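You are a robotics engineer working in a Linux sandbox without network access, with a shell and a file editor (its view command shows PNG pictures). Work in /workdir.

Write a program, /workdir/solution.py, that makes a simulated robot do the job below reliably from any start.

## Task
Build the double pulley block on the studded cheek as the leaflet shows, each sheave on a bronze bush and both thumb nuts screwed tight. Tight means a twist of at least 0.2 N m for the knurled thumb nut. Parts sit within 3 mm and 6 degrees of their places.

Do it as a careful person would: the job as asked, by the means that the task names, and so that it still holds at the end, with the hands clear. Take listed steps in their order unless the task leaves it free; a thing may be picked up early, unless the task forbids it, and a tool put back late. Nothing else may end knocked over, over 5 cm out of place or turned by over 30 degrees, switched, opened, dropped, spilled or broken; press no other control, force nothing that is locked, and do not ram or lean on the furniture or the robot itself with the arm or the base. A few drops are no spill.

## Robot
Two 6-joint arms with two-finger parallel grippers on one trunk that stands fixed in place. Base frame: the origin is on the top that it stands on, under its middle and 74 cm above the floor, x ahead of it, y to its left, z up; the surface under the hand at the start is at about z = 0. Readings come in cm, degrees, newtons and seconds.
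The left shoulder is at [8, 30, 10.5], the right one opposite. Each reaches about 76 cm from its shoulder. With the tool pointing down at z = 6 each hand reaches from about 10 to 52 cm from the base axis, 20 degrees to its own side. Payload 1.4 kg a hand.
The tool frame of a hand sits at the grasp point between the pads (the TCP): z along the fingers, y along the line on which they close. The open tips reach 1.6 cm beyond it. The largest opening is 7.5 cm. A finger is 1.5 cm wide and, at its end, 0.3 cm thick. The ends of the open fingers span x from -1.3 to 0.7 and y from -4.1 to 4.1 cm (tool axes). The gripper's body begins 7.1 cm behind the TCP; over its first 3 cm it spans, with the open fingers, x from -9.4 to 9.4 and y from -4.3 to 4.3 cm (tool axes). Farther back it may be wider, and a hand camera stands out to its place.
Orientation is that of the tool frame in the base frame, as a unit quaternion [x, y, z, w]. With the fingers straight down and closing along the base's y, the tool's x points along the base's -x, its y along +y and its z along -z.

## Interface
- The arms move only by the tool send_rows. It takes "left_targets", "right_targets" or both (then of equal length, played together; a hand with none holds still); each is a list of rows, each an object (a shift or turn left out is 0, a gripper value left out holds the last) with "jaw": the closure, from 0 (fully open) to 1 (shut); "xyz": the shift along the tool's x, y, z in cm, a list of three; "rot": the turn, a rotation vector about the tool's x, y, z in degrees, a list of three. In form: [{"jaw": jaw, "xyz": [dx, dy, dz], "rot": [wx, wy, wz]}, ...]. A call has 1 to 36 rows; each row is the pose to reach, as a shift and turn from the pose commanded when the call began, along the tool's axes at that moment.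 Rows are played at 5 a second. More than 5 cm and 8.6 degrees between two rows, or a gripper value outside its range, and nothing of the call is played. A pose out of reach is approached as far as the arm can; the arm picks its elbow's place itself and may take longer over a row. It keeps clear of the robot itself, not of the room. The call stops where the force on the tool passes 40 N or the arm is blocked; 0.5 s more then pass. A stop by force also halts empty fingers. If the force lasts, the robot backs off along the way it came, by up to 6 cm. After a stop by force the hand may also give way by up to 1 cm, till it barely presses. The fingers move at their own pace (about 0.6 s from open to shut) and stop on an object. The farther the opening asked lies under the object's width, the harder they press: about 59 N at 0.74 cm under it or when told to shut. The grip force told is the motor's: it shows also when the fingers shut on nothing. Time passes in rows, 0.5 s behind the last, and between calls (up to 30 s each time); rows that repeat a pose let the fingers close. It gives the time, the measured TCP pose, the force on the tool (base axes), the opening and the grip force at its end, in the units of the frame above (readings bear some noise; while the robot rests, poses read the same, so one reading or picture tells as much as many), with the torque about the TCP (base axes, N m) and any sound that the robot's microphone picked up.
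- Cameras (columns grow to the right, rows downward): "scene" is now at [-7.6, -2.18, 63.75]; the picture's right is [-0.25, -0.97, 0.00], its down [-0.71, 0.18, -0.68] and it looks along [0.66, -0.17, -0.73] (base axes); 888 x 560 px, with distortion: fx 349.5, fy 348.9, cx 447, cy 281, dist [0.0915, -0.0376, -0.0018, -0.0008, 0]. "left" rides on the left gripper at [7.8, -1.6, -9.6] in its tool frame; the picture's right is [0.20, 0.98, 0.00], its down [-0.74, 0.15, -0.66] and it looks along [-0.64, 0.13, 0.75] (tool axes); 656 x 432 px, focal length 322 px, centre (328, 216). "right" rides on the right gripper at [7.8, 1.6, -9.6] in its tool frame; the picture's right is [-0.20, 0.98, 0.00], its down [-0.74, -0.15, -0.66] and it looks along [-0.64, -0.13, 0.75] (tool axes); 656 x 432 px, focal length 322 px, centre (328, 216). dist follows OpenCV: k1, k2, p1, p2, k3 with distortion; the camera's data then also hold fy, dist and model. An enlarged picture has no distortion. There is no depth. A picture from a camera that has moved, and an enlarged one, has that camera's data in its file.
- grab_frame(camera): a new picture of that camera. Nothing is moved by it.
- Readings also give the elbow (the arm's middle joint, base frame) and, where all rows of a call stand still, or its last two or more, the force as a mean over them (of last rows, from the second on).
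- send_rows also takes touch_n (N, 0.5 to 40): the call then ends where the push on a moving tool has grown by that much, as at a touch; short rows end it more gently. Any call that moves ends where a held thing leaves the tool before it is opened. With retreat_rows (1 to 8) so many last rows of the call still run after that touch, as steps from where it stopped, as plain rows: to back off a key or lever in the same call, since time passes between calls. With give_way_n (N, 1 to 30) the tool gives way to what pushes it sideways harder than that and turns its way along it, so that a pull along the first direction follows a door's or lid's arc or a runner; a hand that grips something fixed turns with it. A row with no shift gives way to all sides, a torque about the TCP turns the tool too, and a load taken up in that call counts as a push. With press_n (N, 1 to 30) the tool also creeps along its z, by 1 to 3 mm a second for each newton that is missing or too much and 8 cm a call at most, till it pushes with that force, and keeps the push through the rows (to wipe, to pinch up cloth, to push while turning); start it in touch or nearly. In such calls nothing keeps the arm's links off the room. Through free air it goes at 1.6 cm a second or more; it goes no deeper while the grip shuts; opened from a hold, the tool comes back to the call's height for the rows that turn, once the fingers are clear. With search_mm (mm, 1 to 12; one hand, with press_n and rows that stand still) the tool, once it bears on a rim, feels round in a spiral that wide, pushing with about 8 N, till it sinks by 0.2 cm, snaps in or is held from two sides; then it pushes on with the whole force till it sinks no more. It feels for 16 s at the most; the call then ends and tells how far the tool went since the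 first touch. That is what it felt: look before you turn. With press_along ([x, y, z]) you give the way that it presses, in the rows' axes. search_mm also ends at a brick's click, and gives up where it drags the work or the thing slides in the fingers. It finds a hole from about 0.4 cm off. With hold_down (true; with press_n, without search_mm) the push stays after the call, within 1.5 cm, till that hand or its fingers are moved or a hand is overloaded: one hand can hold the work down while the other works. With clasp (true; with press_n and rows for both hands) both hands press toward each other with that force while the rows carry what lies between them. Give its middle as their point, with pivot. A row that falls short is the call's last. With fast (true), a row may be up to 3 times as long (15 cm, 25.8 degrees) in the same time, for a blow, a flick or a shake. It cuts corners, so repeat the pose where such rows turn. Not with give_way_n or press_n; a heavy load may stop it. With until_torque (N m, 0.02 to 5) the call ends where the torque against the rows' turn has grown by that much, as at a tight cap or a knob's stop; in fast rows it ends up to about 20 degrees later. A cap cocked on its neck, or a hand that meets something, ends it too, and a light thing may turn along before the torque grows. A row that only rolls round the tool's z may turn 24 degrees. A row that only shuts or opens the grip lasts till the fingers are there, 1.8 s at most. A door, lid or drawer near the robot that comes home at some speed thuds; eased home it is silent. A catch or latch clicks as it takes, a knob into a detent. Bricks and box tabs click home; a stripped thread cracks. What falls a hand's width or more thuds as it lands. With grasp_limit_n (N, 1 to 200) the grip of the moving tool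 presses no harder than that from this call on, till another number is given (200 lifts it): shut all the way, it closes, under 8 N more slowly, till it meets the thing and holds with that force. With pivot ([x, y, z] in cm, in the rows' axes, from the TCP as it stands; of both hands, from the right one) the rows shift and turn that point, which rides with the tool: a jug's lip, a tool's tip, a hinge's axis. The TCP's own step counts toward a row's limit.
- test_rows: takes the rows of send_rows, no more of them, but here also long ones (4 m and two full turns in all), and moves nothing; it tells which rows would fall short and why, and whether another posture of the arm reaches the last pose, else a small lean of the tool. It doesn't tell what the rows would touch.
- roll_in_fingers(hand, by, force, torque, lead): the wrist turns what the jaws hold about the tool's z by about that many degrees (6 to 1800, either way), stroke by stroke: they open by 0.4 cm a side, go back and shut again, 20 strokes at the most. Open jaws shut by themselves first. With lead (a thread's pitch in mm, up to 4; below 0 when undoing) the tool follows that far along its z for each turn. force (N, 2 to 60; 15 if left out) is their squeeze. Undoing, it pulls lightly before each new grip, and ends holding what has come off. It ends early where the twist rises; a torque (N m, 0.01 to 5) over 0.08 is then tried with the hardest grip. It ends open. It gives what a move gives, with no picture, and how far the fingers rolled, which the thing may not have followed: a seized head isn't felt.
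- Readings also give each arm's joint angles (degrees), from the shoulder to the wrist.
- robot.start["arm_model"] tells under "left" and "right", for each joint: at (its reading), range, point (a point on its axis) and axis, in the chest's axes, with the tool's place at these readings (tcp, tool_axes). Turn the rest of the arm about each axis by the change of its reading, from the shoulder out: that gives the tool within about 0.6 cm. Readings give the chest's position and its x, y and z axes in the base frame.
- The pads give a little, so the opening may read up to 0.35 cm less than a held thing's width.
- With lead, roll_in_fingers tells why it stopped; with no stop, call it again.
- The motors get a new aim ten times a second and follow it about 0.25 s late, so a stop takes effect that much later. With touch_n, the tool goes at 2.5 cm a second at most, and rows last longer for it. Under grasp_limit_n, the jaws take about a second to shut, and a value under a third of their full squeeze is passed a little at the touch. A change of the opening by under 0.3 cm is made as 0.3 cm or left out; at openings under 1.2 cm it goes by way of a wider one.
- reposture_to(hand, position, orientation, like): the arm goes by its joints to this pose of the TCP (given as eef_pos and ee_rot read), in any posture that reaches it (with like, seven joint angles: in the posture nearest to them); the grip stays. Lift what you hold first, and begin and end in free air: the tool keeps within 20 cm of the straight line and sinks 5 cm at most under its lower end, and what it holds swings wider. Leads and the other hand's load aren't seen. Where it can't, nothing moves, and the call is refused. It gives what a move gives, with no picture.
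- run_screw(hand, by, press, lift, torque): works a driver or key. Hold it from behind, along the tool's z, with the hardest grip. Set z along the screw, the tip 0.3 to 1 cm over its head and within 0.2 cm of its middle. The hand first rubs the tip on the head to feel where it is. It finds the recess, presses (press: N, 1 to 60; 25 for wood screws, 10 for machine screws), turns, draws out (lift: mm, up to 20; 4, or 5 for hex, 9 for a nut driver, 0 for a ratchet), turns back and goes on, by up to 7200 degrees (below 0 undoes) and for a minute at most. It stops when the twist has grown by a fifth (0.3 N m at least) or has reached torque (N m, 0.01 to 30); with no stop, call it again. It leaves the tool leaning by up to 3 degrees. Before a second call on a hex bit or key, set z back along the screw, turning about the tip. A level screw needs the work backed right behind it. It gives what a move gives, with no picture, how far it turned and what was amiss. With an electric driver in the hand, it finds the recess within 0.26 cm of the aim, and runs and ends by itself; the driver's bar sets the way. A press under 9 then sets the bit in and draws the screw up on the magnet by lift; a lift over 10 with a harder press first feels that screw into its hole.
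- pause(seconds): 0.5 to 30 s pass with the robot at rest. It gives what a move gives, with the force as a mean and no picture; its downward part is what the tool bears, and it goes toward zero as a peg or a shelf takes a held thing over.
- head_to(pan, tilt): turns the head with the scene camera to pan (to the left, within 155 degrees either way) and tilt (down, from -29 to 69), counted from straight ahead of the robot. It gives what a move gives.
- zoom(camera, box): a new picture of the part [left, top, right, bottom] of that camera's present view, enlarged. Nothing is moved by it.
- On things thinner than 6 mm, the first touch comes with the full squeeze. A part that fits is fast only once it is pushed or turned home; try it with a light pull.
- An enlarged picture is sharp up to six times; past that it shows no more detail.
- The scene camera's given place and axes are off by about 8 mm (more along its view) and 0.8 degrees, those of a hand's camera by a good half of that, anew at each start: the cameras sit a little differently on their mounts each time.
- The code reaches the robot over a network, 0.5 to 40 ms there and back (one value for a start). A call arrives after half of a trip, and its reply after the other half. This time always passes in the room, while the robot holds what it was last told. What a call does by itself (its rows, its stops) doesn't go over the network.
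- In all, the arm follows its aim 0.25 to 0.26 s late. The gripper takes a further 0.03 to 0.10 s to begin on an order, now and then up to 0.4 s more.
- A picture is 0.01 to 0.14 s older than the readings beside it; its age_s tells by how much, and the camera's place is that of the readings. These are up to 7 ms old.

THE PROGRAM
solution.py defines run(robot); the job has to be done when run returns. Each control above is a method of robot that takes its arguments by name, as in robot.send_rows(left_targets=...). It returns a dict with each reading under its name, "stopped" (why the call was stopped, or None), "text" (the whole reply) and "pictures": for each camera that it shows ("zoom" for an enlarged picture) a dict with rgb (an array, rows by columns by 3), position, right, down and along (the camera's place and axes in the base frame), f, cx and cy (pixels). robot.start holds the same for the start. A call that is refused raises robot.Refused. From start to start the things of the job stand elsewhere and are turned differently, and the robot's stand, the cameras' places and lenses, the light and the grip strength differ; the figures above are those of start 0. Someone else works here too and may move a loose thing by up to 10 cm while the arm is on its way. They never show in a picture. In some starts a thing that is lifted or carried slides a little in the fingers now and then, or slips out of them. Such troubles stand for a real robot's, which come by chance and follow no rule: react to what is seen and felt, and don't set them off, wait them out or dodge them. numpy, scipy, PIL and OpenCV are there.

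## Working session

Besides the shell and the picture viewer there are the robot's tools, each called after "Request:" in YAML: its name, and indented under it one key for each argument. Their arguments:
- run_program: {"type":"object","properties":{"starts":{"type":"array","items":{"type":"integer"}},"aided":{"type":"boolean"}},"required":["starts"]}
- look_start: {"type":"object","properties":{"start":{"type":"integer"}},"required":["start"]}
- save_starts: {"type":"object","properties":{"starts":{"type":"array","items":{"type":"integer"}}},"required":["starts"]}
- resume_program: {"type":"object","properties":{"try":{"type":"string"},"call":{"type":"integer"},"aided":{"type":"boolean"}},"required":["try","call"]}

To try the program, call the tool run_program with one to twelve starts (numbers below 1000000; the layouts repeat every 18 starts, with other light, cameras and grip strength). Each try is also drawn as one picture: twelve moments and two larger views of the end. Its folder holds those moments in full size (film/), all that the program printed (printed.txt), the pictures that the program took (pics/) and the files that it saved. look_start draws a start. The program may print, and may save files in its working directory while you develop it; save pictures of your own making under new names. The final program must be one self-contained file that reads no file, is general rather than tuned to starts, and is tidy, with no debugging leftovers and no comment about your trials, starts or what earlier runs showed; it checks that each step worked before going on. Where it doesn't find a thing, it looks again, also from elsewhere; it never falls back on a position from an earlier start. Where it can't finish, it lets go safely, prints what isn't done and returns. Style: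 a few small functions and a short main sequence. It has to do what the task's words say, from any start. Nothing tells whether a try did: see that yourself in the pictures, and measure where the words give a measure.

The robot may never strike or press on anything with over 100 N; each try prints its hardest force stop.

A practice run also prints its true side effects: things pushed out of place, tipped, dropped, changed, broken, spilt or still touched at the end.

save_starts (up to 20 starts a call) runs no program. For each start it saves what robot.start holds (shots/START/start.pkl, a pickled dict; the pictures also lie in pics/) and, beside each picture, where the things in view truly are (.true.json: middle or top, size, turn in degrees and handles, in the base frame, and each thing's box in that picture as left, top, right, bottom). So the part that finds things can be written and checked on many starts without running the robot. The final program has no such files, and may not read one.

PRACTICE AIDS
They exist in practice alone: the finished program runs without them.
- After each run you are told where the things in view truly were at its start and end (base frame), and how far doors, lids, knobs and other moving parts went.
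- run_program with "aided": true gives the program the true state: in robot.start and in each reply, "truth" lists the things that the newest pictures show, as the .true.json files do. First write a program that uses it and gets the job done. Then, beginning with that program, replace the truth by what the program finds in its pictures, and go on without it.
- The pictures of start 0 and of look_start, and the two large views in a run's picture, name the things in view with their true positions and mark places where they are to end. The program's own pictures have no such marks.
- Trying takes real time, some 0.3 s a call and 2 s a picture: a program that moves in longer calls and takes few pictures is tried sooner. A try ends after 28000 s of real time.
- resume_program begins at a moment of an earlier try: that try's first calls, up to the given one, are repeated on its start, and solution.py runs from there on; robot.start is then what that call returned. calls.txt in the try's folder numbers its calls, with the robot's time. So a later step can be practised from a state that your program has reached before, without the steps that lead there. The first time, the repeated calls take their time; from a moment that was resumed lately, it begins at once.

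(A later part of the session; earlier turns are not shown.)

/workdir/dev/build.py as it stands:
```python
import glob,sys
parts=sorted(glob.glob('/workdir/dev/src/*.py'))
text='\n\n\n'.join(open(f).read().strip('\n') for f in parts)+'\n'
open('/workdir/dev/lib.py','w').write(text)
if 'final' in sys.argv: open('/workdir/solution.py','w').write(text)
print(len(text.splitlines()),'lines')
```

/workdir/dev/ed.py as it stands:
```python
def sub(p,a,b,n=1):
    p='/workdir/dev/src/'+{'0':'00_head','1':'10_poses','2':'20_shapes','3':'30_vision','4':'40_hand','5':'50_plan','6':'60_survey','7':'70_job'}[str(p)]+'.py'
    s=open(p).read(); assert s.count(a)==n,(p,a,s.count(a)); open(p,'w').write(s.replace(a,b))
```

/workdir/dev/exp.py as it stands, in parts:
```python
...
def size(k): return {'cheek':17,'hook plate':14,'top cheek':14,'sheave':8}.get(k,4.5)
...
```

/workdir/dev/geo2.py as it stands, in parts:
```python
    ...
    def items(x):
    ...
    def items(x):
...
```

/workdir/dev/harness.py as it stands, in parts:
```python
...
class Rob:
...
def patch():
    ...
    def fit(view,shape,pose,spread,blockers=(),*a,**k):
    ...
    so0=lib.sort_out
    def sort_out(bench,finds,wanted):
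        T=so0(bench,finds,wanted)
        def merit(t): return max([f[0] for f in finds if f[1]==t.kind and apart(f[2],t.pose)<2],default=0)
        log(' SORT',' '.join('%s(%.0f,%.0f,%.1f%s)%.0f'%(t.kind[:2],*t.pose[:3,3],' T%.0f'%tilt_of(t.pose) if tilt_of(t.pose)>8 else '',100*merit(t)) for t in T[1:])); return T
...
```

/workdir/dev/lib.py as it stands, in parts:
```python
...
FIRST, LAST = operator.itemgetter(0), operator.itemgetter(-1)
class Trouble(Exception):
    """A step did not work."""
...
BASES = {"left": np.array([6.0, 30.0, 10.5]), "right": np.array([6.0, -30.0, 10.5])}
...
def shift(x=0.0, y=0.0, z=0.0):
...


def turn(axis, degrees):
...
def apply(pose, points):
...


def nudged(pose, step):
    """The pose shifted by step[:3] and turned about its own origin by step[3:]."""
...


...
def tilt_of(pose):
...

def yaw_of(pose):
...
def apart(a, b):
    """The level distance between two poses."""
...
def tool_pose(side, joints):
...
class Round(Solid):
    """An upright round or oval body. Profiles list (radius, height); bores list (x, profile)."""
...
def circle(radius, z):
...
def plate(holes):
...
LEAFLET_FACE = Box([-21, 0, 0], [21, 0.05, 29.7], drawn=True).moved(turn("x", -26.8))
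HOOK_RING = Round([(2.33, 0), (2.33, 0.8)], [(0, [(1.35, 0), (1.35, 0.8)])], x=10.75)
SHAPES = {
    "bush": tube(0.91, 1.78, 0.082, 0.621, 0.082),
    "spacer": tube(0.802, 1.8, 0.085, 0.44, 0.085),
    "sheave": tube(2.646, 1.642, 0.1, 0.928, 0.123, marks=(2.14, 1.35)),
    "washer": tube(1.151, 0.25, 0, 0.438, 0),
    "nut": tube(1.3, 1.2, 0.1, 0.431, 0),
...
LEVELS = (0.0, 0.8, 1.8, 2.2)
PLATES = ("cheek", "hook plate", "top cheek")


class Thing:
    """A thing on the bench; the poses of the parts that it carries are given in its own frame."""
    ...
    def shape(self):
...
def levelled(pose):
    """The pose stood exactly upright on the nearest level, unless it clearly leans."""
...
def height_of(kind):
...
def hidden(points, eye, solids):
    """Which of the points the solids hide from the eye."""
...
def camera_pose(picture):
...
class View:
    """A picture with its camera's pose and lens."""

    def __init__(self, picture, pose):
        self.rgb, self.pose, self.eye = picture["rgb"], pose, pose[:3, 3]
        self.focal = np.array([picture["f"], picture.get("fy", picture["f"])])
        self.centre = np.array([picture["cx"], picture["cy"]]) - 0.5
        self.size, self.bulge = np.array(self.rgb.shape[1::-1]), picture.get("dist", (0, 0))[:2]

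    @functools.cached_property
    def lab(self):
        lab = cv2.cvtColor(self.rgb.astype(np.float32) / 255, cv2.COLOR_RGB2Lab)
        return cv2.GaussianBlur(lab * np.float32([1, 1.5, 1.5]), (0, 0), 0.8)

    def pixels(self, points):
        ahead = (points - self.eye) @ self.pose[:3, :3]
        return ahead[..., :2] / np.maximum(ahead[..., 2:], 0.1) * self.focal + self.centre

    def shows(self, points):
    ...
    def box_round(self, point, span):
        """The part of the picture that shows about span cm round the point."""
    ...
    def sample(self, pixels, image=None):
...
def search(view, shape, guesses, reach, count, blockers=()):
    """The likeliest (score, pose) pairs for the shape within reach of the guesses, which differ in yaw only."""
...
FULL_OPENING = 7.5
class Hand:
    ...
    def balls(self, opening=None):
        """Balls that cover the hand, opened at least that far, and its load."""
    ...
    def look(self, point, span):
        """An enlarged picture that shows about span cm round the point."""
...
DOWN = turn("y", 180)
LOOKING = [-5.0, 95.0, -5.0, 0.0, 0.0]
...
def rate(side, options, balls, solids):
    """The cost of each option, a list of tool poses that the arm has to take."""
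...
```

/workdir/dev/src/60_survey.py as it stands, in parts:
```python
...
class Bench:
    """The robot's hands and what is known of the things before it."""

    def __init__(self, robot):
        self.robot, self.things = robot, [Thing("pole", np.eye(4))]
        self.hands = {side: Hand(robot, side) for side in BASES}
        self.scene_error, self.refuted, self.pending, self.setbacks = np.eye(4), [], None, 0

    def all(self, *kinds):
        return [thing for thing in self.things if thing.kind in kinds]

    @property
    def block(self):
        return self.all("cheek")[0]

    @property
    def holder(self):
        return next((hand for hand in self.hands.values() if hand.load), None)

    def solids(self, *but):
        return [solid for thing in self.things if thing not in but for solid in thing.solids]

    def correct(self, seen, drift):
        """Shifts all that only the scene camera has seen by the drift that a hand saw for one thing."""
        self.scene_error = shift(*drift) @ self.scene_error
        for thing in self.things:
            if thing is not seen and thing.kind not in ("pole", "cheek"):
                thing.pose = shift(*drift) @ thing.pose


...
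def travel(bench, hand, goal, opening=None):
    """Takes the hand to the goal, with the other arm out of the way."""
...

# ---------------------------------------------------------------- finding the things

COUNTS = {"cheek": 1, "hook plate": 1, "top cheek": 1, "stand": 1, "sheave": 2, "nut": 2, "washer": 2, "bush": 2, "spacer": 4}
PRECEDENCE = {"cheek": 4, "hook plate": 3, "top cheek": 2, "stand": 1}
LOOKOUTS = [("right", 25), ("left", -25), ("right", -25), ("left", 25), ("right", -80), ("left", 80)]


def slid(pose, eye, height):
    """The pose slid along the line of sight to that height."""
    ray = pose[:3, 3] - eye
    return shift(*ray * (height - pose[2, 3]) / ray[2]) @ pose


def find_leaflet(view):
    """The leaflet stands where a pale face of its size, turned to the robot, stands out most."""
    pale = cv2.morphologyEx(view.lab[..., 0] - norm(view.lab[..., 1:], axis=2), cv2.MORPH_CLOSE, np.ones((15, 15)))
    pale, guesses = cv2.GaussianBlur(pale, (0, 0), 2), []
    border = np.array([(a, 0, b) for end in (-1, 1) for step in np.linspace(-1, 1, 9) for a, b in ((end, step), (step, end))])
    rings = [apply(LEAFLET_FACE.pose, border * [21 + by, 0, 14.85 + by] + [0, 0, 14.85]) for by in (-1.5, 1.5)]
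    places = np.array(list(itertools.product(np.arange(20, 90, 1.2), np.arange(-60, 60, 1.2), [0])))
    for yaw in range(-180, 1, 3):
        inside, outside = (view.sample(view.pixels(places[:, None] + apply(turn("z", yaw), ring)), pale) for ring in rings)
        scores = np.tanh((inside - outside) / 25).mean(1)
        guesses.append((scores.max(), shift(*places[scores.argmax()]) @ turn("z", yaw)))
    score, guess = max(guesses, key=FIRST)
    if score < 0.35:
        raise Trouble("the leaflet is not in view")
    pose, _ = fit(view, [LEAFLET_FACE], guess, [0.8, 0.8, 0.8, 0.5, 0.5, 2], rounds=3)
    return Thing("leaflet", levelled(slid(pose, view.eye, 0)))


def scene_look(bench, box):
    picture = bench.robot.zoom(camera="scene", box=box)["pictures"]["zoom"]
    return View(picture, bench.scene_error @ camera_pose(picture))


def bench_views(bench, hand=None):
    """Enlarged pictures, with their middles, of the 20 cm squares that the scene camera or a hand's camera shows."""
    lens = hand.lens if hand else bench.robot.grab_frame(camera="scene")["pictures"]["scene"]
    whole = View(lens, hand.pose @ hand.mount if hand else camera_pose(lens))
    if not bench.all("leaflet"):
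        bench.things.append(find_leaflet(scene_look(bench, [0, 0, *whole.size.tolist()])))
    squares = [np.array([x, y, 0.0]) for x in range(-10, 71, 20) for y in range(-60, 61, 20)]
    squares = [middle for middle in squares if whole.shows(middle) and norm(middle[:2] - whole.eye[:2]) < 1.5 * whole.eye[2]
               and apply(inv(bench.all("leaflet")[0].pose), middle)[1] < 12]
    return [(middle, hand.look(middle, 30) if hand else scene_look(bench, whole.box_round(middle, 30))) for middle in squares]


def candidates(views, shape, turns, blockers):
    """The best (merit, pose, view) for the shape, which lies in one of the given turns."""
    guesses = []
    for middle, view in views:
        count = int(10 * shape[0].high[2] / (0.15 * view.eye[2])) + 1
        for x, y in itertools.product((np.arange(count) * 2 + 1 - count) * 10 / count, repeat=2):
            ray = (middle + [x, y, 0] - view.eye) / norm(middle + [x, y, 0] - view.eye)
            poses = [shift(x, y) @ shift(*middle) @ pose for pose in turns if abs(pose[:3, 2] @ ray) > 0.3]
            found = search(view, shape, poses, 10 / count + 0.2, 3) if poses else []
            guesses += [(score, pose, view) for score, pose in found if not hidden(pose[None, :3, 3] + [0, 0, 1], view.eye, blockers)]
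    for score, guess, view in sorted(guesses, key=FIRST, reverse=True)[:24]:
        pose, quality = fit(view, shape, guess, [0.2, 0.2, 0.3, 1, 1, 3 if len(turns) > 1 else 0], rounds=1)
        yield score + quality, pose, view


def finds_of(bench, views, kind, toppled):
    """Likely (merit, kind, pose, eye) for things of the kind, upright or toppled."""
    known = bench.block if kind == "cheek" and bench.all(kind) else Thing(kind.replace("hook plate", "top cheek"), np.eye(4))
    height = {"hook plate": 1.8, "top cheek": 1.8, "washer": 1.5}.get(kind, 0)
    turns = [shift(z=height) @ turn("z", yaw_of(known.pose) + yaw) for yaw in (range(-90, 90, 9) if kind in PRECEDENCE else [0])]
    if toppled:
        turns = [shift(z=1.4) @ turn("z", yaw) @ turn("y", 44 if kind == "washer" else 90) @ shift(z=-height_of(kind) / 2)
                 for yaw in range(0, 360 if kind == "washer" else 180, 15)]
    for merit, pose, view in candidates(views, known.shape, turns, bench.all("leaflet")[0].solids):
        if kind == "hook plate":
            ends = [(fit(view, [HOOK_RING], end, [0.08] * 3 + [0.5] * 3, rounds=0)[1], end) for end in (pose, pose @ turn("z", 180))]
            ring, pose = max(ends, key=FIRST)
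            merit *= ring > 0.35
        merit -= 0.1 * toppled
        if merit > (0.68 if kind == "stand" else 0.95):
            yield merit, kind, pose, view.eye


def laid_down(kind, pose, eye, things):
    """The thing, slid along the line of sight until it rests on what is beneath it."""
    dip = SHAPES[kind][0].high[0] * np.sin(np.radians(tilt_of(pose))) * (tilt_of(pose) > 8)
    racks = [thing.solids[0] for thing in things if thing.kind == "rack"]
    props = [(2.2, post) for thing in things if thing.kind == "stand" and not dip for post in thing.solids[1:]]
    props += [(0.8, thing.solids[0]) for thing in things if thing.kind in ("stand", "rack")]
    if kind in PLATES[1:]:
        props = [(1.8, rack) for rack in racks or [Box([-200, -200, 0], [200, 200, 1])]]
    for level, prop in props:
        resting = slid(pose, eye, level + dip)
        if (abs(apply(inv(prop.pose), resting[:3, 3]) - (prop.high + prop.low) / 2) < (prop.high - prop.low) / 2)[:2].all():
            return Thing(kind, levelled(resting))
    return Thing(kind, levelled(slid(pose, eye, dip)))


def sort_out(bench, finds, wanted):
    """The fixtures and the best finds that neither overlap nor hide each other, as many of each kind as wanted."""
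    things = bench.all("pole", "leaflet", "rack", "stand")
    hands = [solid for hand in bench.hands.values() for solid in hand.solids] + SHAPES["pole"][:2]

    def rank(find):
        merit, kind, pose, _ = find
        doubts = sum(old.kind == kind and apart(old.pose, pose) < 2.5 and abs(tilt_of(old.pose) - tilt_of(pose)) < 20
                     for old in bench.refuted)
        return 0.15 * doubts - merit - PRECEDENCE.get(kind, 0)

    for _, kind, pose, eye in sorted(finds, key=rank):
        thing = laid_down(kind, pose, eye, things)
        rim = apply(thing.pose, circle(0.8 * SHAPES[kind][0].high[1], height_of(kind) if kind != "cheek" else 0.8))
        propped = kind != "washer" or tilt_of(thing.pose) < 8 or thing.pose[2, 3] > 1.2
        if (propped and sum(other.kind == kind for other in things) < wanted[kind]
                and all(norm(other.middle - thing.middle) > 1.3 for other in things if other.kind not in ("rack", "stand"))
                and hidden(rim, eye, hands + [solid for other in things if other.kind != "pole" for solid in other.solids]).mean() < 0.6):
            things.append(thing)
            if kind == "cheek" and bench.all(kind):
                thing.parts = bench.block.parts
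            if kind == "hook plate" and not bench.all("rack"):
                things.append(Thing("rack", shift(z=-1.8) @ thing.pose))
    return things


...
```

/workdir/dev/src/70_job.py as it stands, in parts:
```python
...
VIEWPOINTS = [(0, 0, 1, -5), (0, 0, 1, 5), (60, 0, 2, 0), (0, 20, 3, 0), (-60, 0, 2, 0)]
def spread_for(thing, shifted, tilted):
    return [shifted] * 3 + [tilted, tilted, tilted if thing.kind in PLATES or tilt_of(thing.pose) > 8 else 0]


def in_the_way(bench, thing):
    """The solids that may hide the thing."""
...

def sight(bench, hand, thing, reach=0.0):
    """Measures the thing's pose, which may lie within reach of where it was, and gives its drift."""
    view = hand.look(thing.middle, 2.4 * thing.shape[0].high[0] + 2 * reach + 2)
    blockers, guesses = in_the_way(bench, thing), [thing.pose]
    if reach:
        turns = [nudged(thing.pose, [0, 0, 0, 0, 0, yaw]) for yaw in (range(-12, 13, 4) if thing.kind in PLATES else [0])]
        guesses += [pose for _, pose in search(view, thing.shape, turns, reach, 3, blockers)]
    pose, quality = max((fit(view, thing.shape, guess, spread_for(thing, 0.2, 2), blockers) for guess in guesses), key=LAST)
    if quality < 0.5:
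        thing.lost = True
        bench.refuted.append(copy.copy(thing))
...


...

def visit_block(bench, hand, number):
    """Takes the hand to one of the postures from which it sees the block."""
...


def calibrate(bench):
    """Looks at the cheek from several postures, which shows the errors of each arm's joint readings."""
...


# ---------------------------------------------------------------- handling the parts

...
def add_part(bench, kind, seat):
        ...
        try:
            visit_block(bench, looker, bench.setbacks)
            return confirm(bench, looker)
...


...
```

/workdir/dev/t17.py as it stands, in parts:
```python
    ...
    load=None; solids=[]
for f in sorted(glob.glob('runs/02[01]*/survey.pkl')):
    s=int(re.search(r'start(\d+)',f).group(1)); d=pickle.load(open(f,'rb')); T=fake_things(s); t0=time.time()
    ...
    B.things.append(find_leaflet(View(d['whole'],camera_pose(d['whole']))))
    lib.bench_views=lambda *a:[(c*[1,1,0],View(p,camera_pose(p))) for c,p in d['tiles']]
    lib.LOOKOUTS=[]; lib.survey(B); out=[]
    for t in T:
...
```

View /tmp/m.png

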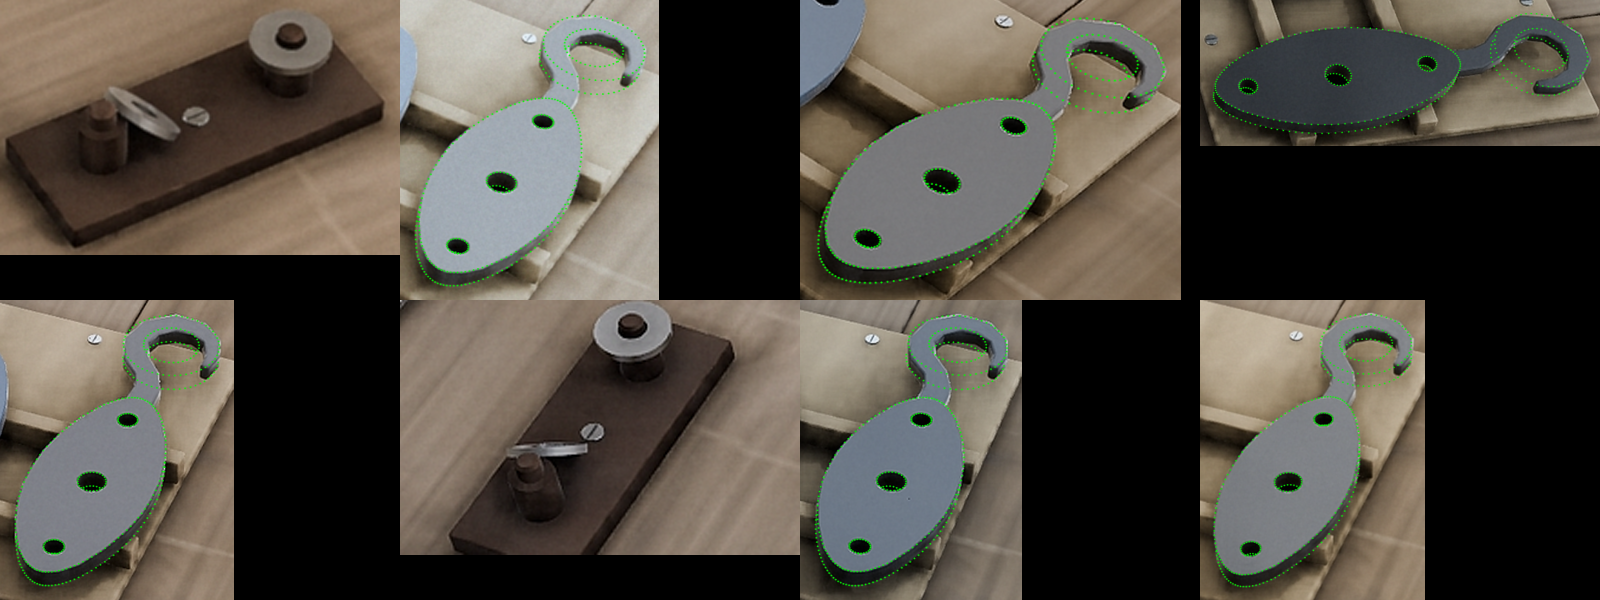

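```bash
cd /workdir; PYTHONPATH=dev:$PYTHONPATH python3 - <<'E'
from ed import sub
sub(2,'''HOOK_RING = Round([(2.33, 0), (2.33, 0.8)], [(0, [(1.35, 0), (1.35, 0.8)])], x=10.75)
''','''HOOK_LINE = np.array([[10.75 + 1.85 * np.cos(angle), 1.85 * np.sin(angle), 0.8] for angle in np.linspace(-0.5, 2.8, 16)])
''')
sub(3,'''        self.rgb, self.pose, self.eye = picture["rgb"], pose, pose[:3, 3]
''','''        self.rgb, self.pose = picture["rgb"], pose
''')
sub(3,'''    @functools.cached_property
    def lab(self):''','''    @property
    def eye(self):
        return self.pose[:3, 3]

    @functools.cached_property
    def lab(self):''')
J='dev/src/70_job.py'; s=open(J).read()
i=s.index('# ---------------------------------------------------------------- handling'); meas=s[:i]; open(J,'w').write(s[i:])
S='dev/src/60_survey.py'; s=open(S).read(); j=s.index('# ---------------------------------------------------------------- finding')
open(S,'w').write(s[:j]+meas+'''# ---------------------------------------------------------------- finding the things

COUNTS = {"cheek": 1, "hook plate": 1, "top cheek": 1, "stand": 1, "sheave": 2, "nut": 2, "washer": 2, "bush": 2, "spacer": 4}
PRECEDENCE = {"cheek": 4, "hook plate": 3, "top cheek": 2, "stand": 1}
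LOOKOUTS = [("right", 25), ("left", -25), ("right", -25), ("left", 25), ("right", -80), ("left", 80)]


'''+s[s.index('def slid'):s.index('def scene_look')]+'''def scene_look(bench, box):
    picture = bench.robot.zoom(camera="scene", box=box)["pictures"]["zoom"]
    return View(picture, bench.scene_error @ camera_pose(picture))


def bench_views(bench, hand=None):
    """Enlarged pictures (middle, half width, view) of the squares of the bench that a camera shows."""
    lens = hand.lens if hand else bench.robot.grab_frame(camera="scene")["pictures"]["scene"]
    whole = View(lens, hand.pose @ hand.mount if hand else camera_pose(lens))
    if not bench.all("leaflet"):
        bench.things.append(find_leaflet(scene_look(bench, [0, 0, *whole.size.tolist()])))
    squares = [np.array([x, y, 0.0]) for x in range(-10, 71, 20) for y in range(-60, 61, 20)]
    squares = [middle for middle in squares if whole.shows(middle) and norm(middle[:2] - whole.eye[:2]) < 1.6 * whole.eye[2]
               and min(norm(middle - base) for base in BASES.values()) < 72
               and apply(inv(bench.all("leaflet")[0].pose), middle)[1] < 12]
    return [(middle, 10, hand.look(middle, 30) if hand else scene_look(bench, whole.box_round(middle, 30))) for middle in squares]


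def stand_view(bench, number):
    """A close look at the washers' stand, with the camera's pose taken from the stand."""
    stand = bench.all("stand")[0]
    hand = min(bench.hands.values(), key=lambda hand: norm(stand.middle - BASES[hand.side]))
    visit(bench, hand, stand, number)
    view = hand.look(stand.middle, 18)
    view.pose = stand.pose @ inv(locate(view, stand, 3.5, hand.solids)[0]) @ view.pose
    return stand.pose[:3, 3], 5, view


def outlooks(bench, missing):
    """Sets of pictures of the bench, each from elsewhere or with an arm elsewhere."""
    yield bench_views(bench)
    for number in (2, 4, 3):
        with contextlib.suppress(Trouble):
            if "washer" in missing() and bench.all("stand"):
                yield [stand_view(bench, number)]
    for close, (side, swing) in itertools.product((False, True), LOOKOUTS[:4]) :
        with contextlib.suppress(Trouble):
            travel(bench, bench.hands[side], tool_pose(side, [swing, *LOOKING]))
            yield bench_views(bench, bench.hands[side] if close else None)


def candidates(views, shape, turns, blockers):
    """The best (merit, pose, view) for the shape, which lies in one of the given turns."""
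    guesses, height = [], shape[0].high[2] if tilt_of(turns[0]) < 8 else 1.8
    for middle, half, view in views:
        count = int(half * height / (0.15 * view.eye[2])) + 1
        for x, y in itertools.product((np.arange(count) * 2 + 1 - count) * half / count, repeat=2):
            place = middle + [x, y, 0]
            poses = [shift(*place) @ pose for pose in turns if abs(pose[:3, 2] @ (place - view.eye)) > 0.3 * norm(place - view.eye)]
            guesses += [(score, pose, view) for score, pose in (search(view, shape, poses, half / count + 0.2, 3) if poses else [])]
    guesses = ((score, pose, view) for score, pose, view in sorted(guesses, key=FIRST, reverse=True)
               if not hidden(pose[None, :3, 3] + [0, 0, 1], view.eye, blockers))
    for score, guess, view in itertools.islice(guesses, 20 if shape[0].high[0] < 2 else 8):
        pose, quality = fit(view, shape, guess, [0.2, 0.2, 0.3, 1, 1, 3 if len(turns) > 1 else 0], rounds=1)
        yield score + quality, pose, view


def hook_mismatch(view, pose):
    """How far the colour where the hook would be differs from that of the plate."""
    body = view.sample(view.pixels(apply(pose, circle(1.5, 0.8) + [2.3, 0, 0]))[None])[0]
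    hook = view.sample(view.pixels(apply(pose, HOOK_LINE))[None])[0]
    return np.percentile(norm((hook - np.median(body, axis=0)) * [0.5, 1, 1], axis=1), 70)


def finds_of(bench, views, kind, toppled):
    """Likely (merit, kind, pose, eye) for things of the kind, upright or toppled. A top cheek may be the hook plate."""
    known = bench.block if kind == "cheek" and bench.all(kind) else Thing(kind, np.eye(4))
    height = {"top cheek": 1.8, "washer": 1.5}.get(kind, 0)
    turns = [shift(z=height) @ turn("z", yaw_of(known.pose) + yaw) for yaw in (range(-90, 90, 9) if kind in PRECEDENCE else [0])]
    if toppled:
        turns = [shift(z=1.4) @ turn("z", yaw) @ turn("y", 44 if kind == "washer" else 90) @ shift(z=-height_of(kind) / 2)
                 for yaw in range(0, 360 if kind == "washer" else 180, 15)]
    for merit, pose, view in candidates(views, known.shape, turns, bench.all("leaflet")[0].solids):
        if merit - 0.1 * toppled > (0.68 if kind == "stand" else 0.95):
            yield merit - 0.1 * toppled, kind, pose, view.eye
            for end in (pose, pose @ turn("z", 180)) if kind == "top cheek" else ():
                if hook_mismatch(view, end) < 6:
                    yield merit - hook_mismatch(view, end) / 10, "hook plate", end, view.eye


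'''+s[s.index('def laid_down'):s.index('def sort_out')]+'''def sort_out(bench, finds, things, wanted):
    """Adds to the things the best finds that neither overlap nor hide each other, as many of each kind as wanted."""
    def rank(find):
        merit, kind, pose, _ = find
        doubts = sum(old.kind == kind and apart(old.pose, pose) < 2.5 and abs(tilt_of(old.pose) - tilt_of(pose)) < 20
                     for old in bench.refuted)
        return 0.15 * doubts - merit - PRECEDENCE.get(kind, 0)

    for _, kind, pose, eye in sorted(finds, key=rank):
        thing = laid_down(kind, pose, eye, things)
        rim = apply(thing.pose, circle(0.8 * SHAPES[kind][0].high[1], SHAPES[kind][0].high[2]))
        screens = [solid for other in things for solid in other.solids if solid.high[2] < 50]
        propped = kind != "washer" or tilt_of(thing.pose) < 8 or thing.pose[2, 3] > 1.2
        if (propped and sum(other.kind == kind for other in things) < wanted[kind] and hidden(rim, eye, screens).mean() < 0.6
                and all(norm(other.middle - thing.middle) > (3 if other.kind == kind else 1.3)
                        for other in things if other.kind not in ("rack", "stand"))):
            things = things + [thing]
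            if kind == "cheek" and bench.all(kind):
                thing.parts = bench.block.parts
            if kind == "hook plate" and all(other.kind != "rack" for other in things):
                things.append(Thing("rack", shift(z=-1.8) @ thing.pose))
    return things


def survey(bench):
    """Finds the block and the loose parts, and looks again from elsewhere for any that are missing."""
    loads = [hand.load for hand in bench.hands.values() if hand.load]
    taken = loads + [part for block in bench.all("cheek") for part in block.parts]
    wanted = {kind: count - sum(thing.kind == kind for thing in taken) for kind, count in COUNTS.items()}
    earlier = [(0, thing.kind, thing.pose, thing.middle + [0, 0, 40]) for thing in bench.things
               if thing.kind in wanted and thing not in loads and (thing.kind == "cheek" or not thing.lost)]
    finds, fixtures = [], bench.all("rack", "stand")
    found = fixtures

    def missing():
        return [kind for kind, count in wanted.items() if sum(thing.kind == kind for thing in found) < count]

    for views in outlooks(bench, missing):
        hands = [solid for hand in bench.hands.values() if hand.load for solid in hand.solids[2:]]
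        for toppled in (False, True):
            for kind in sorted({kind.replace("hook plate", "top cheek") for kind in missing()} - set(PRECEDENCE if toppled else ())):
                finds += [find for find in finds_of(bench, views, kind, toppled)
                          if not hidden(apply(find[2], circle(0.6, height_of(kind))), find[3], hands).any()]
            found = sort_out(bench, finds + earlier, bench.all("pole", "leaflet") + fixtures, wanted)
        bench.things = found + loads
        if not missing():
            break
    if not bench.all("cheek"):
        raise Trouble("the cheek is nowhere to be seen")
''')
sub(6,'LOOKOUTS = [("right", 25), ("left", -25), ("right", -25), ("left", 25), ("right", -80), ("left", 80)]','LOOKOUTS = [("right", 25), ("left", -25), ("right", -25), ("left", 25), ("right", -80), ("left", 80)]')
sub(6,'LOOKOUTS[:4]) :','LOOKOUTS):')
sub(6,'levelled(slid(pose, view.eye, 0)))','levelled(shift(z=-0.9) @ slid(pose, view.eye, 0.9)))')
sub(6,'''def sight(bench, hand, thing, reach=0.0):
    """Measures the thing's pose, which may lie within reach of where it was, and gives its drift."""
    view = hand.look(thing.middle, 2.4 * thing.shape[0].high[0] + 2 * reach + 2)
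    blockers, guesses = in_the_way(bench, thing), [thing.pose]
    if reach:
        turns = [nudged(thing.pose, [0, 0, 0, 0, 0, yaw]) for yaw in (range(-12, 13, 4) if thing.kind in PLATES else [0])]
        guesses += [pose for _, pose in search(view, thing.shape, turns, reach, 3, blockers)]
    pose, quality = max((fit(view, thing.shape, guess, spread_for(thing, 0.2, 2), blockers) for guess in guesses), key=LAST)
''','''def locate(view, thing, reach, blockers):
    """The thing's pose in the view, within reach of where it was, and the quality of that fit."""
    turns = [nudged(thing.pose, [0, 0, 0, 0, 0, yaw]) for yaw in (range(-12, 13, 4) if thing.kind in OBLONG else [0])]
    guesses = [thing.pose] + [pose for _, pose in (search(view, thing.shape, turns, reach, 3, blockers) if reach else [])]
    return max((fit(view, thing.shape, guess, spread_for(thing, 0.2, 2), blockers) for guess in guesses), key=LAST)


def sight(bench, hand, thing, reach=0.0):
    """Measures the thing's pose with the hand's camera, and gives its drift."""
    view = hand.look(thing.middle, 2.4 * thing.shape[0].high[0] + 2 * reach + 2)
    pose, quality = locate(view, thing, reach, in_the_way(bench, thing))
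''')
sub(6,'tilted if thing.kind in PLATES or','tilted if thing.kind in OBLONG or')
sub(6,'if kind in PRECEDENCE else [0]','if kind in OBLONG else [0]')
sub(6,'set(PRECEDENCE if toppled','set(OBLONG if toppled')
sub(6,'PRECEDENCE = {"cheek": 4, "hook plate": 3, "top cheek": 2, "stand": 1}\n','')
sub(6,'0.15 * doubts - merit - PRECEDENCE.get(kind, 0)','(OBLONG + (kind,)).index(kind), 0.15 * doubts - merit')
sub(2,'PLATES = ("cheek", "hook plate", "top cheek")\n','PLATES = ("cheek", "hook plate", "top cheek")\nOBLONG = PLATES + ("stand",)\n')
s=open(S).read(); i=s.index('def visit_block'); j=s.index('def calibrate')
s=s[:i]+'''def visit(bench, hand, thing, number):
    """Takes the hand to one of the postures from which it sees the thing; it leans out if the thing is far."""
    roll, lean, ahead, aside = VIEWPOINTS[number % len(VIEWPOINTS)]
    x, y, _ = thing.middle
    swing = np.degrees(np.arctan2(y - BASES[hand.side][1], x - BASES[hand.side][0]))
    poses = [shift(x, y, 5) @ turn("z", swing) @ turn("y", -lean - more) @ turn("z", roll) @ DOWN @ shift(ahead, aside, -6.5)
             for more in range(0, 41, 8)]
    costs = rate(hand.side, [[pose] for pose in poses], hand.balls(FULL_OPENING), bench.solids(hand.load)) + range(len(poses))
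    if costs.min() == np.inf:
        raise Trouble(f"the {hand.side} hand cannot get a view of the {thing.kind}")
    travel(bench, hand, poses[costs.argmin()], None if hand.load else FULL_OPENING)


'''+s[j:]
s=s.replace('visit_block(bench, hand, number)','visit(bench, hand, bench.block, number)'); open(S,'w').write(s)
sub(7,'visit_block(bench, looker, bench.setbacks)','visit(bench, looker, block, bench.setbacks)')
E
sed -i 's/def sort_out(bench,finds,wanted)/def sort_out(bench,finds,th,wanted)/; s/T=so0(bench,finds,wanted)/T=so0(bench,finds,th,wanted)/' dev/harness.py
sed -i 's/\[(c\*\[1,1,0\],View/[(c*[1,1,0],10,View/; s/lib.LOOKOUTS=\[\];/lib.outlooks=lambda b,m:[lib.bench_views()];/' dev/t17.py
cat >> dev/t17.py <<'E'
    print('   hook',np.round(HM,1)); HM.clear()
E
sed -i 's/^patch()/patch(); log=lambda *a:0; import harness; harness.log=log; HM=[]; h0=lib.hook_mismatch\ndef hm(v,p):\n    x=h0(v,p)\n    if not HM or HM[-1]!=x: HM.append(x)\n    return x\nlib.hook_mismatch=hm/' dev/t17.py
python3 dev/build.py; OMP_NUM_THREADS=1 python3 dev/t17.py
```

```text
1372 lines
14 bu1.1,-0.2 | bu0.8,-0.2 | hook plate:MISS | rack:MISS | nut:MISS | nu0.9,0.1 | le0.4,0.2 r[0. 0. 1.] | sheave:MISS | sh1.0,-0.3 | sp1.0,-0.1 | sp1.0,-0.1 | sp0.8,-0.3 | sp0.8,-0.4 | ch1.1,0.5 | wa0.8,0.0 | washer:MISS | to0.8,0.4 | st0.9,-0.0 | po0.0,0.0 68s
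   hook [32.8 47.8 32.9 47.9 33.  47.7]
19 bu1.0,-0.5 | bu1.0,-0.3 | ho1.6,-0.6 r[ 0.  0. -0.] | ra1.6,-0.6 | nu1.1,-0.2 | nu1.7,-0.3 | le2.0,0.9 r[ 0.  0. -2.] | sh0.4,0.1 | sh1.3,-0.4 | sp0.5,-0.0 | sp0.6,-0.1 | sp0.7,-0.1 | sp0.8,-0.1 | ch0.6,0.0 | wa1.1,-0.0 | wa1.3,-0.0 | to1.8,-0.5 | st1.0,-0.2 | po0.0,0.0 48s
   hook [25.6 35.  40.2 37.9  0.9 23.3 25.7 35.1  0.9 23.4 25.6 35. ]
20 bu0.3,-1.4 | bu0.9,-1.7 | ho1.4,-2.1 r[ 0.  0. -0.] | ra1.4,-2.1 | nu0.5,-1.8 | nu1.2,-1.9 | le1.0,-1.0 r[ 0.  0. -0.] | sh0.6,-1.4 | sh1.0,-1.7 | sp0.4,-1.5 | sp0.8,-1.9 | sp0.8,-1.5 | sp0.9,-1.5 | ch0.5,-1.4 | wa0.9,-1.5 | wa1.0,-1.6 | to1.6,-2.0 | st1.0,-1.5 | po0.0,0.0 42s
   hook [34.8 37.5 34.8 37.3  1.1 24.9 40.7 42.7  1.  24.9 34.8 37.5 34.8 37.4]
21 bu-1.3,-0.2 | bu-1.8,-0.6 | ho-1.3,-0.1 r[ 0.  0. -0.] | ra-1.3,-0.1 | nu-1.5,-0.2 | nu-1.6,-0.1 | le-1.8,-0.0 r[ 0.  0. -2.] | sh-1.2,-0.3 | sh-1.4,-0.2 | sp-1.2,-0.2 | sp-1.2,-0.2 | sp-1.2,-0.3 | sp-1.3,-0.2 | ch-1.2,-0.2 | wa-1.5,-0.2 | wa-1.5,-0.2 | to-1.4,-0.1 | st-1.5,-0.2 | po0.0,0.0 54s
   hook [47.8 49.4  5.  25.  42.1 43.  47.8 49.4 47.5 49.7]
26 bu1.0,-0.7 | bu1.2,-0.9 | ho1.0,-1.1 r[ 0.  0. -1.] | ra1.0,-1.1 | nu1.0,-0.6 | nu0.9,-1.1 | le1.6,-0.6 r[ 0.  0. -0.] | sh1.0,-0.3 | sh1.2,-0.4 | sp1.2,-0.4 | sp1.2,-0.7 | sp1.0,-0.7 | sp1.1,-0.8 | ch0.9,-0.9 | wa1.3,-0.9 | to1.3,-1.2 | wa-2.0,2.5 z0.7 r[18. 42. 44.] | stand:MISS | po0.0,0.0 60s
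   hook [37.8 41.7 37.5 41.5  0.9 26.3 40.7 43.5 37.8 41.3  0.9 26.5]
27 bu0.2,-1.9 | bu0.0,-1.9 | ho0.3,-1.5 r[0. 0. 0.] | ra0.3,-1.5 | nu0.2,-1.6 | nu-0.1,-1.5 | le0.1,-1.1 r[ 0.  0. -0.] | sh0.4,-2.1 | sh0.4,-1.7 | sp0.4,-1.7 | sp-0.0,-1.9 | sp-0.0,-1.8 | sp-0.1,-1.8 | ch0.5,-1.7 | wa-0.1,-1.6 | wa0.0,-1.7 | to0.2,-1.5 | st-0.0,-1.8 | po0.0,0.0 44s
   hook [ 1.3 27.  39.2 39.9 38.8 39.7 42.1 42.9 39.  39.7 39.  39.7]
35 bu-0.3,1.4 | bu-0.3,1.5 | ho-0.4,1.5 r[0. 0. 0.] | ra-0.4,1.5 | nu-0.4,1.3 | nu-0.3,1.5 | le-0.3,1.9 r[ 0.  0. -0.] | sh-0.4,1.4 | sh-0.4,1.4 | sp-0.5,1.4 | sp-0.5,1.4 | sp-0.4,1.5 | sp-0.4,1.3 | ch-0.4,1.5 | wa-0.3,1.5 | wa-0.3,1.5 | to-0.5,1.5 | st-0.5,1.4 | po0.0,0.0 41s
   hook [42.6 45.8  1.1 25.9 39.9 37.5 42.6 45.8]
```

```bash
cd /workdir; sed -i 's/hook_mismatch(view, end) < 6/hook_mismatch(view, end) < 12/' dev/src/60_survey.py; python3 dev/build.py; sed -i "s#^for f in sorted(glob.glob('runs/02\[01\]\*/survey.pkl')):#for f in sorted(glob.glob('runs/02[01]*'+(sys.argv[1:]+[''])[0]+'/survey.pkl')):#" dev/t17.py; OMP_NUM_THREADS=1 python3 -m cProfile -s cumtime dev/t17.py 35 | head -45 | cut -c1-130
```

```text
1372 lines
35 bu-0.3,1.4 | bu-0.3,1.5 | ho-0.4,1.5 r[0. 0. 0.] | ra-0.4,1.5 | nu-0.4,1.3 | nu-0.3,1.5 | le-0.3,1.9 r[ 0.  0. -0.] | sh-0.4,1.
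   hook [42.6 45.8  1.1 25.9 39.9 37.5 42.6 45.8]
         4890763 function calls (4874478 primitive calls) in 38.518 seconds

   Ordered by: cumulative time

   ncalls  tottime  percall  cumtime  percall filename:lineno(function)
    514/1    0.012    0.000   38.521   38.521 {built-in method builtins.exec}
        1    0.003    0.003   38.521   38.521 t17.py:1(<module>)
        1    0.001    0.001   32.676   32.676 lib.py:1098(survey)
       42    0.002    0.000   32.536    0.775 lib.py:1043(finds_of)
      120    0.068    0.001   32.528    0.271 lib.py:1020(candidates)
      460    0.277    0.001   28.329    0.062 lib.py:462(search)
      460    2.253    0.005   11.473    0.025 lib.py:449(edge_maps)
     2397    7.206    0.003    8.716    0.004 {built-in method builtins.sum}
     1999    0.270    0.000    7.451    0.004 lib.py:318(outline)
     3784    5.293    0.001    5.305    0.001 lib.py:356(pixels)
        1    0.055    0.055    4.557    4.557 lib.py:961(find_leaflet)
      113    0.001    0.000    4.153    0.037 harness.py:29(fit)
      113    0.126    0.001    4.152    0.037 lib.py:427(fit)
      183    0.922    0.005    3.993    0.022 lib.py:969(<genexpr>)
       71    0.008    0.000    3.357    0.047 __init__.py:1(<module>)
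     2241    0.705    0.000    3.098    0.001 lib.py:301(hidden)
    82248    2.913    0.000    2.913    0.000 {method 'reduce' of 'numpy.ufunc' objects}
      115    1.370    0.012    2.652    0.023 lib.py:411(best_step)
     1635    2.435    0.001    2.435    0.001 {GaussianBlur}
      914    0.229    0.000    2.164    0.002 lib.py:360(shows)
     4851    0.548    0.000    1.907    0.000 lib.py:181(lines)
    17332    0.026    0.000    1.733    0.000 {method 'sum' of 'numpy.ndarray' objects}
    17332    0.011    0.000    1.707    0.000 _methods.py:49(_sum)
     1962    0.018    0.000    1.611    0.001 lib.py:376(sample)
     1962    1.463    0.001    1.463    0.001 {remap}
    29568    0.922    0.000    1.344    0.000 _function_base_impl.py:994(gradient)
   529190    1.342    0.000    1.342    0.000 lib.py:478(<genexpr>)
    18151    0.265    0.000    1.286    0.000 lib.py:219(circle)
    632/2    0.008    0.000    1.242    0.621 <frozen importlib._bootstrap>:1349(_find_and_load)
    630/2    0.006    0.000    1.241    0.621 <frozen importlib._bootstrap>:1304(_find_and_load_unlocked)
    603/2    0.005    0.000    1.241    0.620 <frozen importlib._bootstrap>:911(_load_unlocked)
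    493/2    0.003    0.000    1.241    0.620 <frozen importlib._bootstrap_external>:1017(exec_module)
   1480/5    0.005    0.000    1.240    0.248 <frozen importlib._bootstrap>:480(_call_with_frames_removed)
        1    0.000    0.000    1.235    1.235 harness.py:1(<module>)
        1    0.001    0.001    1.182    1.182 lib.py:1(<module>)
       24    0.001    0.000    1.157    0.048 functools.py:1009(__get__)
       24    0.188    0.008    1.157    0.048 lib.py:351(lab)
     4851    0.790    0.000    1.108    0.000 lib.py:172(gap)
```

```bash
cd /workdir; ls dev dev/src; wc -l dev/src/*.py; cat solution.py
```

```text
dev:
__pycache__
base.py
build.py
dbg.py
ed.py
err1.py
err2.py
exp.py
fing.py
geo1.py
geo2.py
geo3.py
geo4.py
harness.py
kin.py
kin0.py
lay.py
lib.py
mont.py
ov.py
src
t1.py
t10.py
t11.py
t12.py
t13.py
t14.py
t15.py
t16.py
t17.py
t18.py
t2.py
t3.py
t4.py
t5.py
t6.py
t7.py
t8.py
t9.py
tl.py
vis0.py

dev/src:
00_head.py
10_poses.py
20_shapes.py
30_vision.py
40_hand.py
50_plan.py
60_survey.py
70_job.py
   23 dev/src/00_head.py
   91 dev/src/10_poses.py
  210 dev/src/20_shapes.py
  155 dev/src/30_vision.py
  109 dev/src/40_hand.py
  204 dev/src/50_plan.py
  318 dev/src/60_survey.py
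  248 dev/src/70_job.py
 1358 total
import sys; sys.path.insert(0,'/workdir/dev')
from harness import *
def run(robot):
    patch0=None; robot=Rob(robot); B=lib.Bench(robot); out={}
    for h in B.hands.values():
        way=np.r_[np.linspace(h.joints,PARKED[h.side]*[0,1,1,1,1,1],5)[1:],np.linspace(PARKED[h.side]*[0,1,1,1,1,1],PARKED[h.side],7)[1:]]
        h.move(*[tool_pose(h.side,q) for q in way])
    robot.head_to(pan=robot.start['head pan, tilt'][0],tilt=54); p=robot.grab_frame(camera='scene')['pictures']['scene']; out['lens']=p
    V=View(p,camera_pose(p)); out['whole']=robot.zoom(camera='scene',box=[0,0,*V.size.tolist()])['pictures']['zoom']; out['tiles']=[]
    for x in (10,30,50,70):
        for y in range(-60,41,20):
            c=np.array([x,y,1.])
            if V.shows(c) and min(norm(c[:2]-b[:2]) for b in BASES.values())<72:
                out['tiles'].append((c,robot.zoom(camera='scene',box=V.box_round(c,30))['pictures']['zoom']))
    out['joints']={s:h.joints for s,h in B.hands.items()}
    pickle.dump(out,open('survey.pkl','wb'))
```

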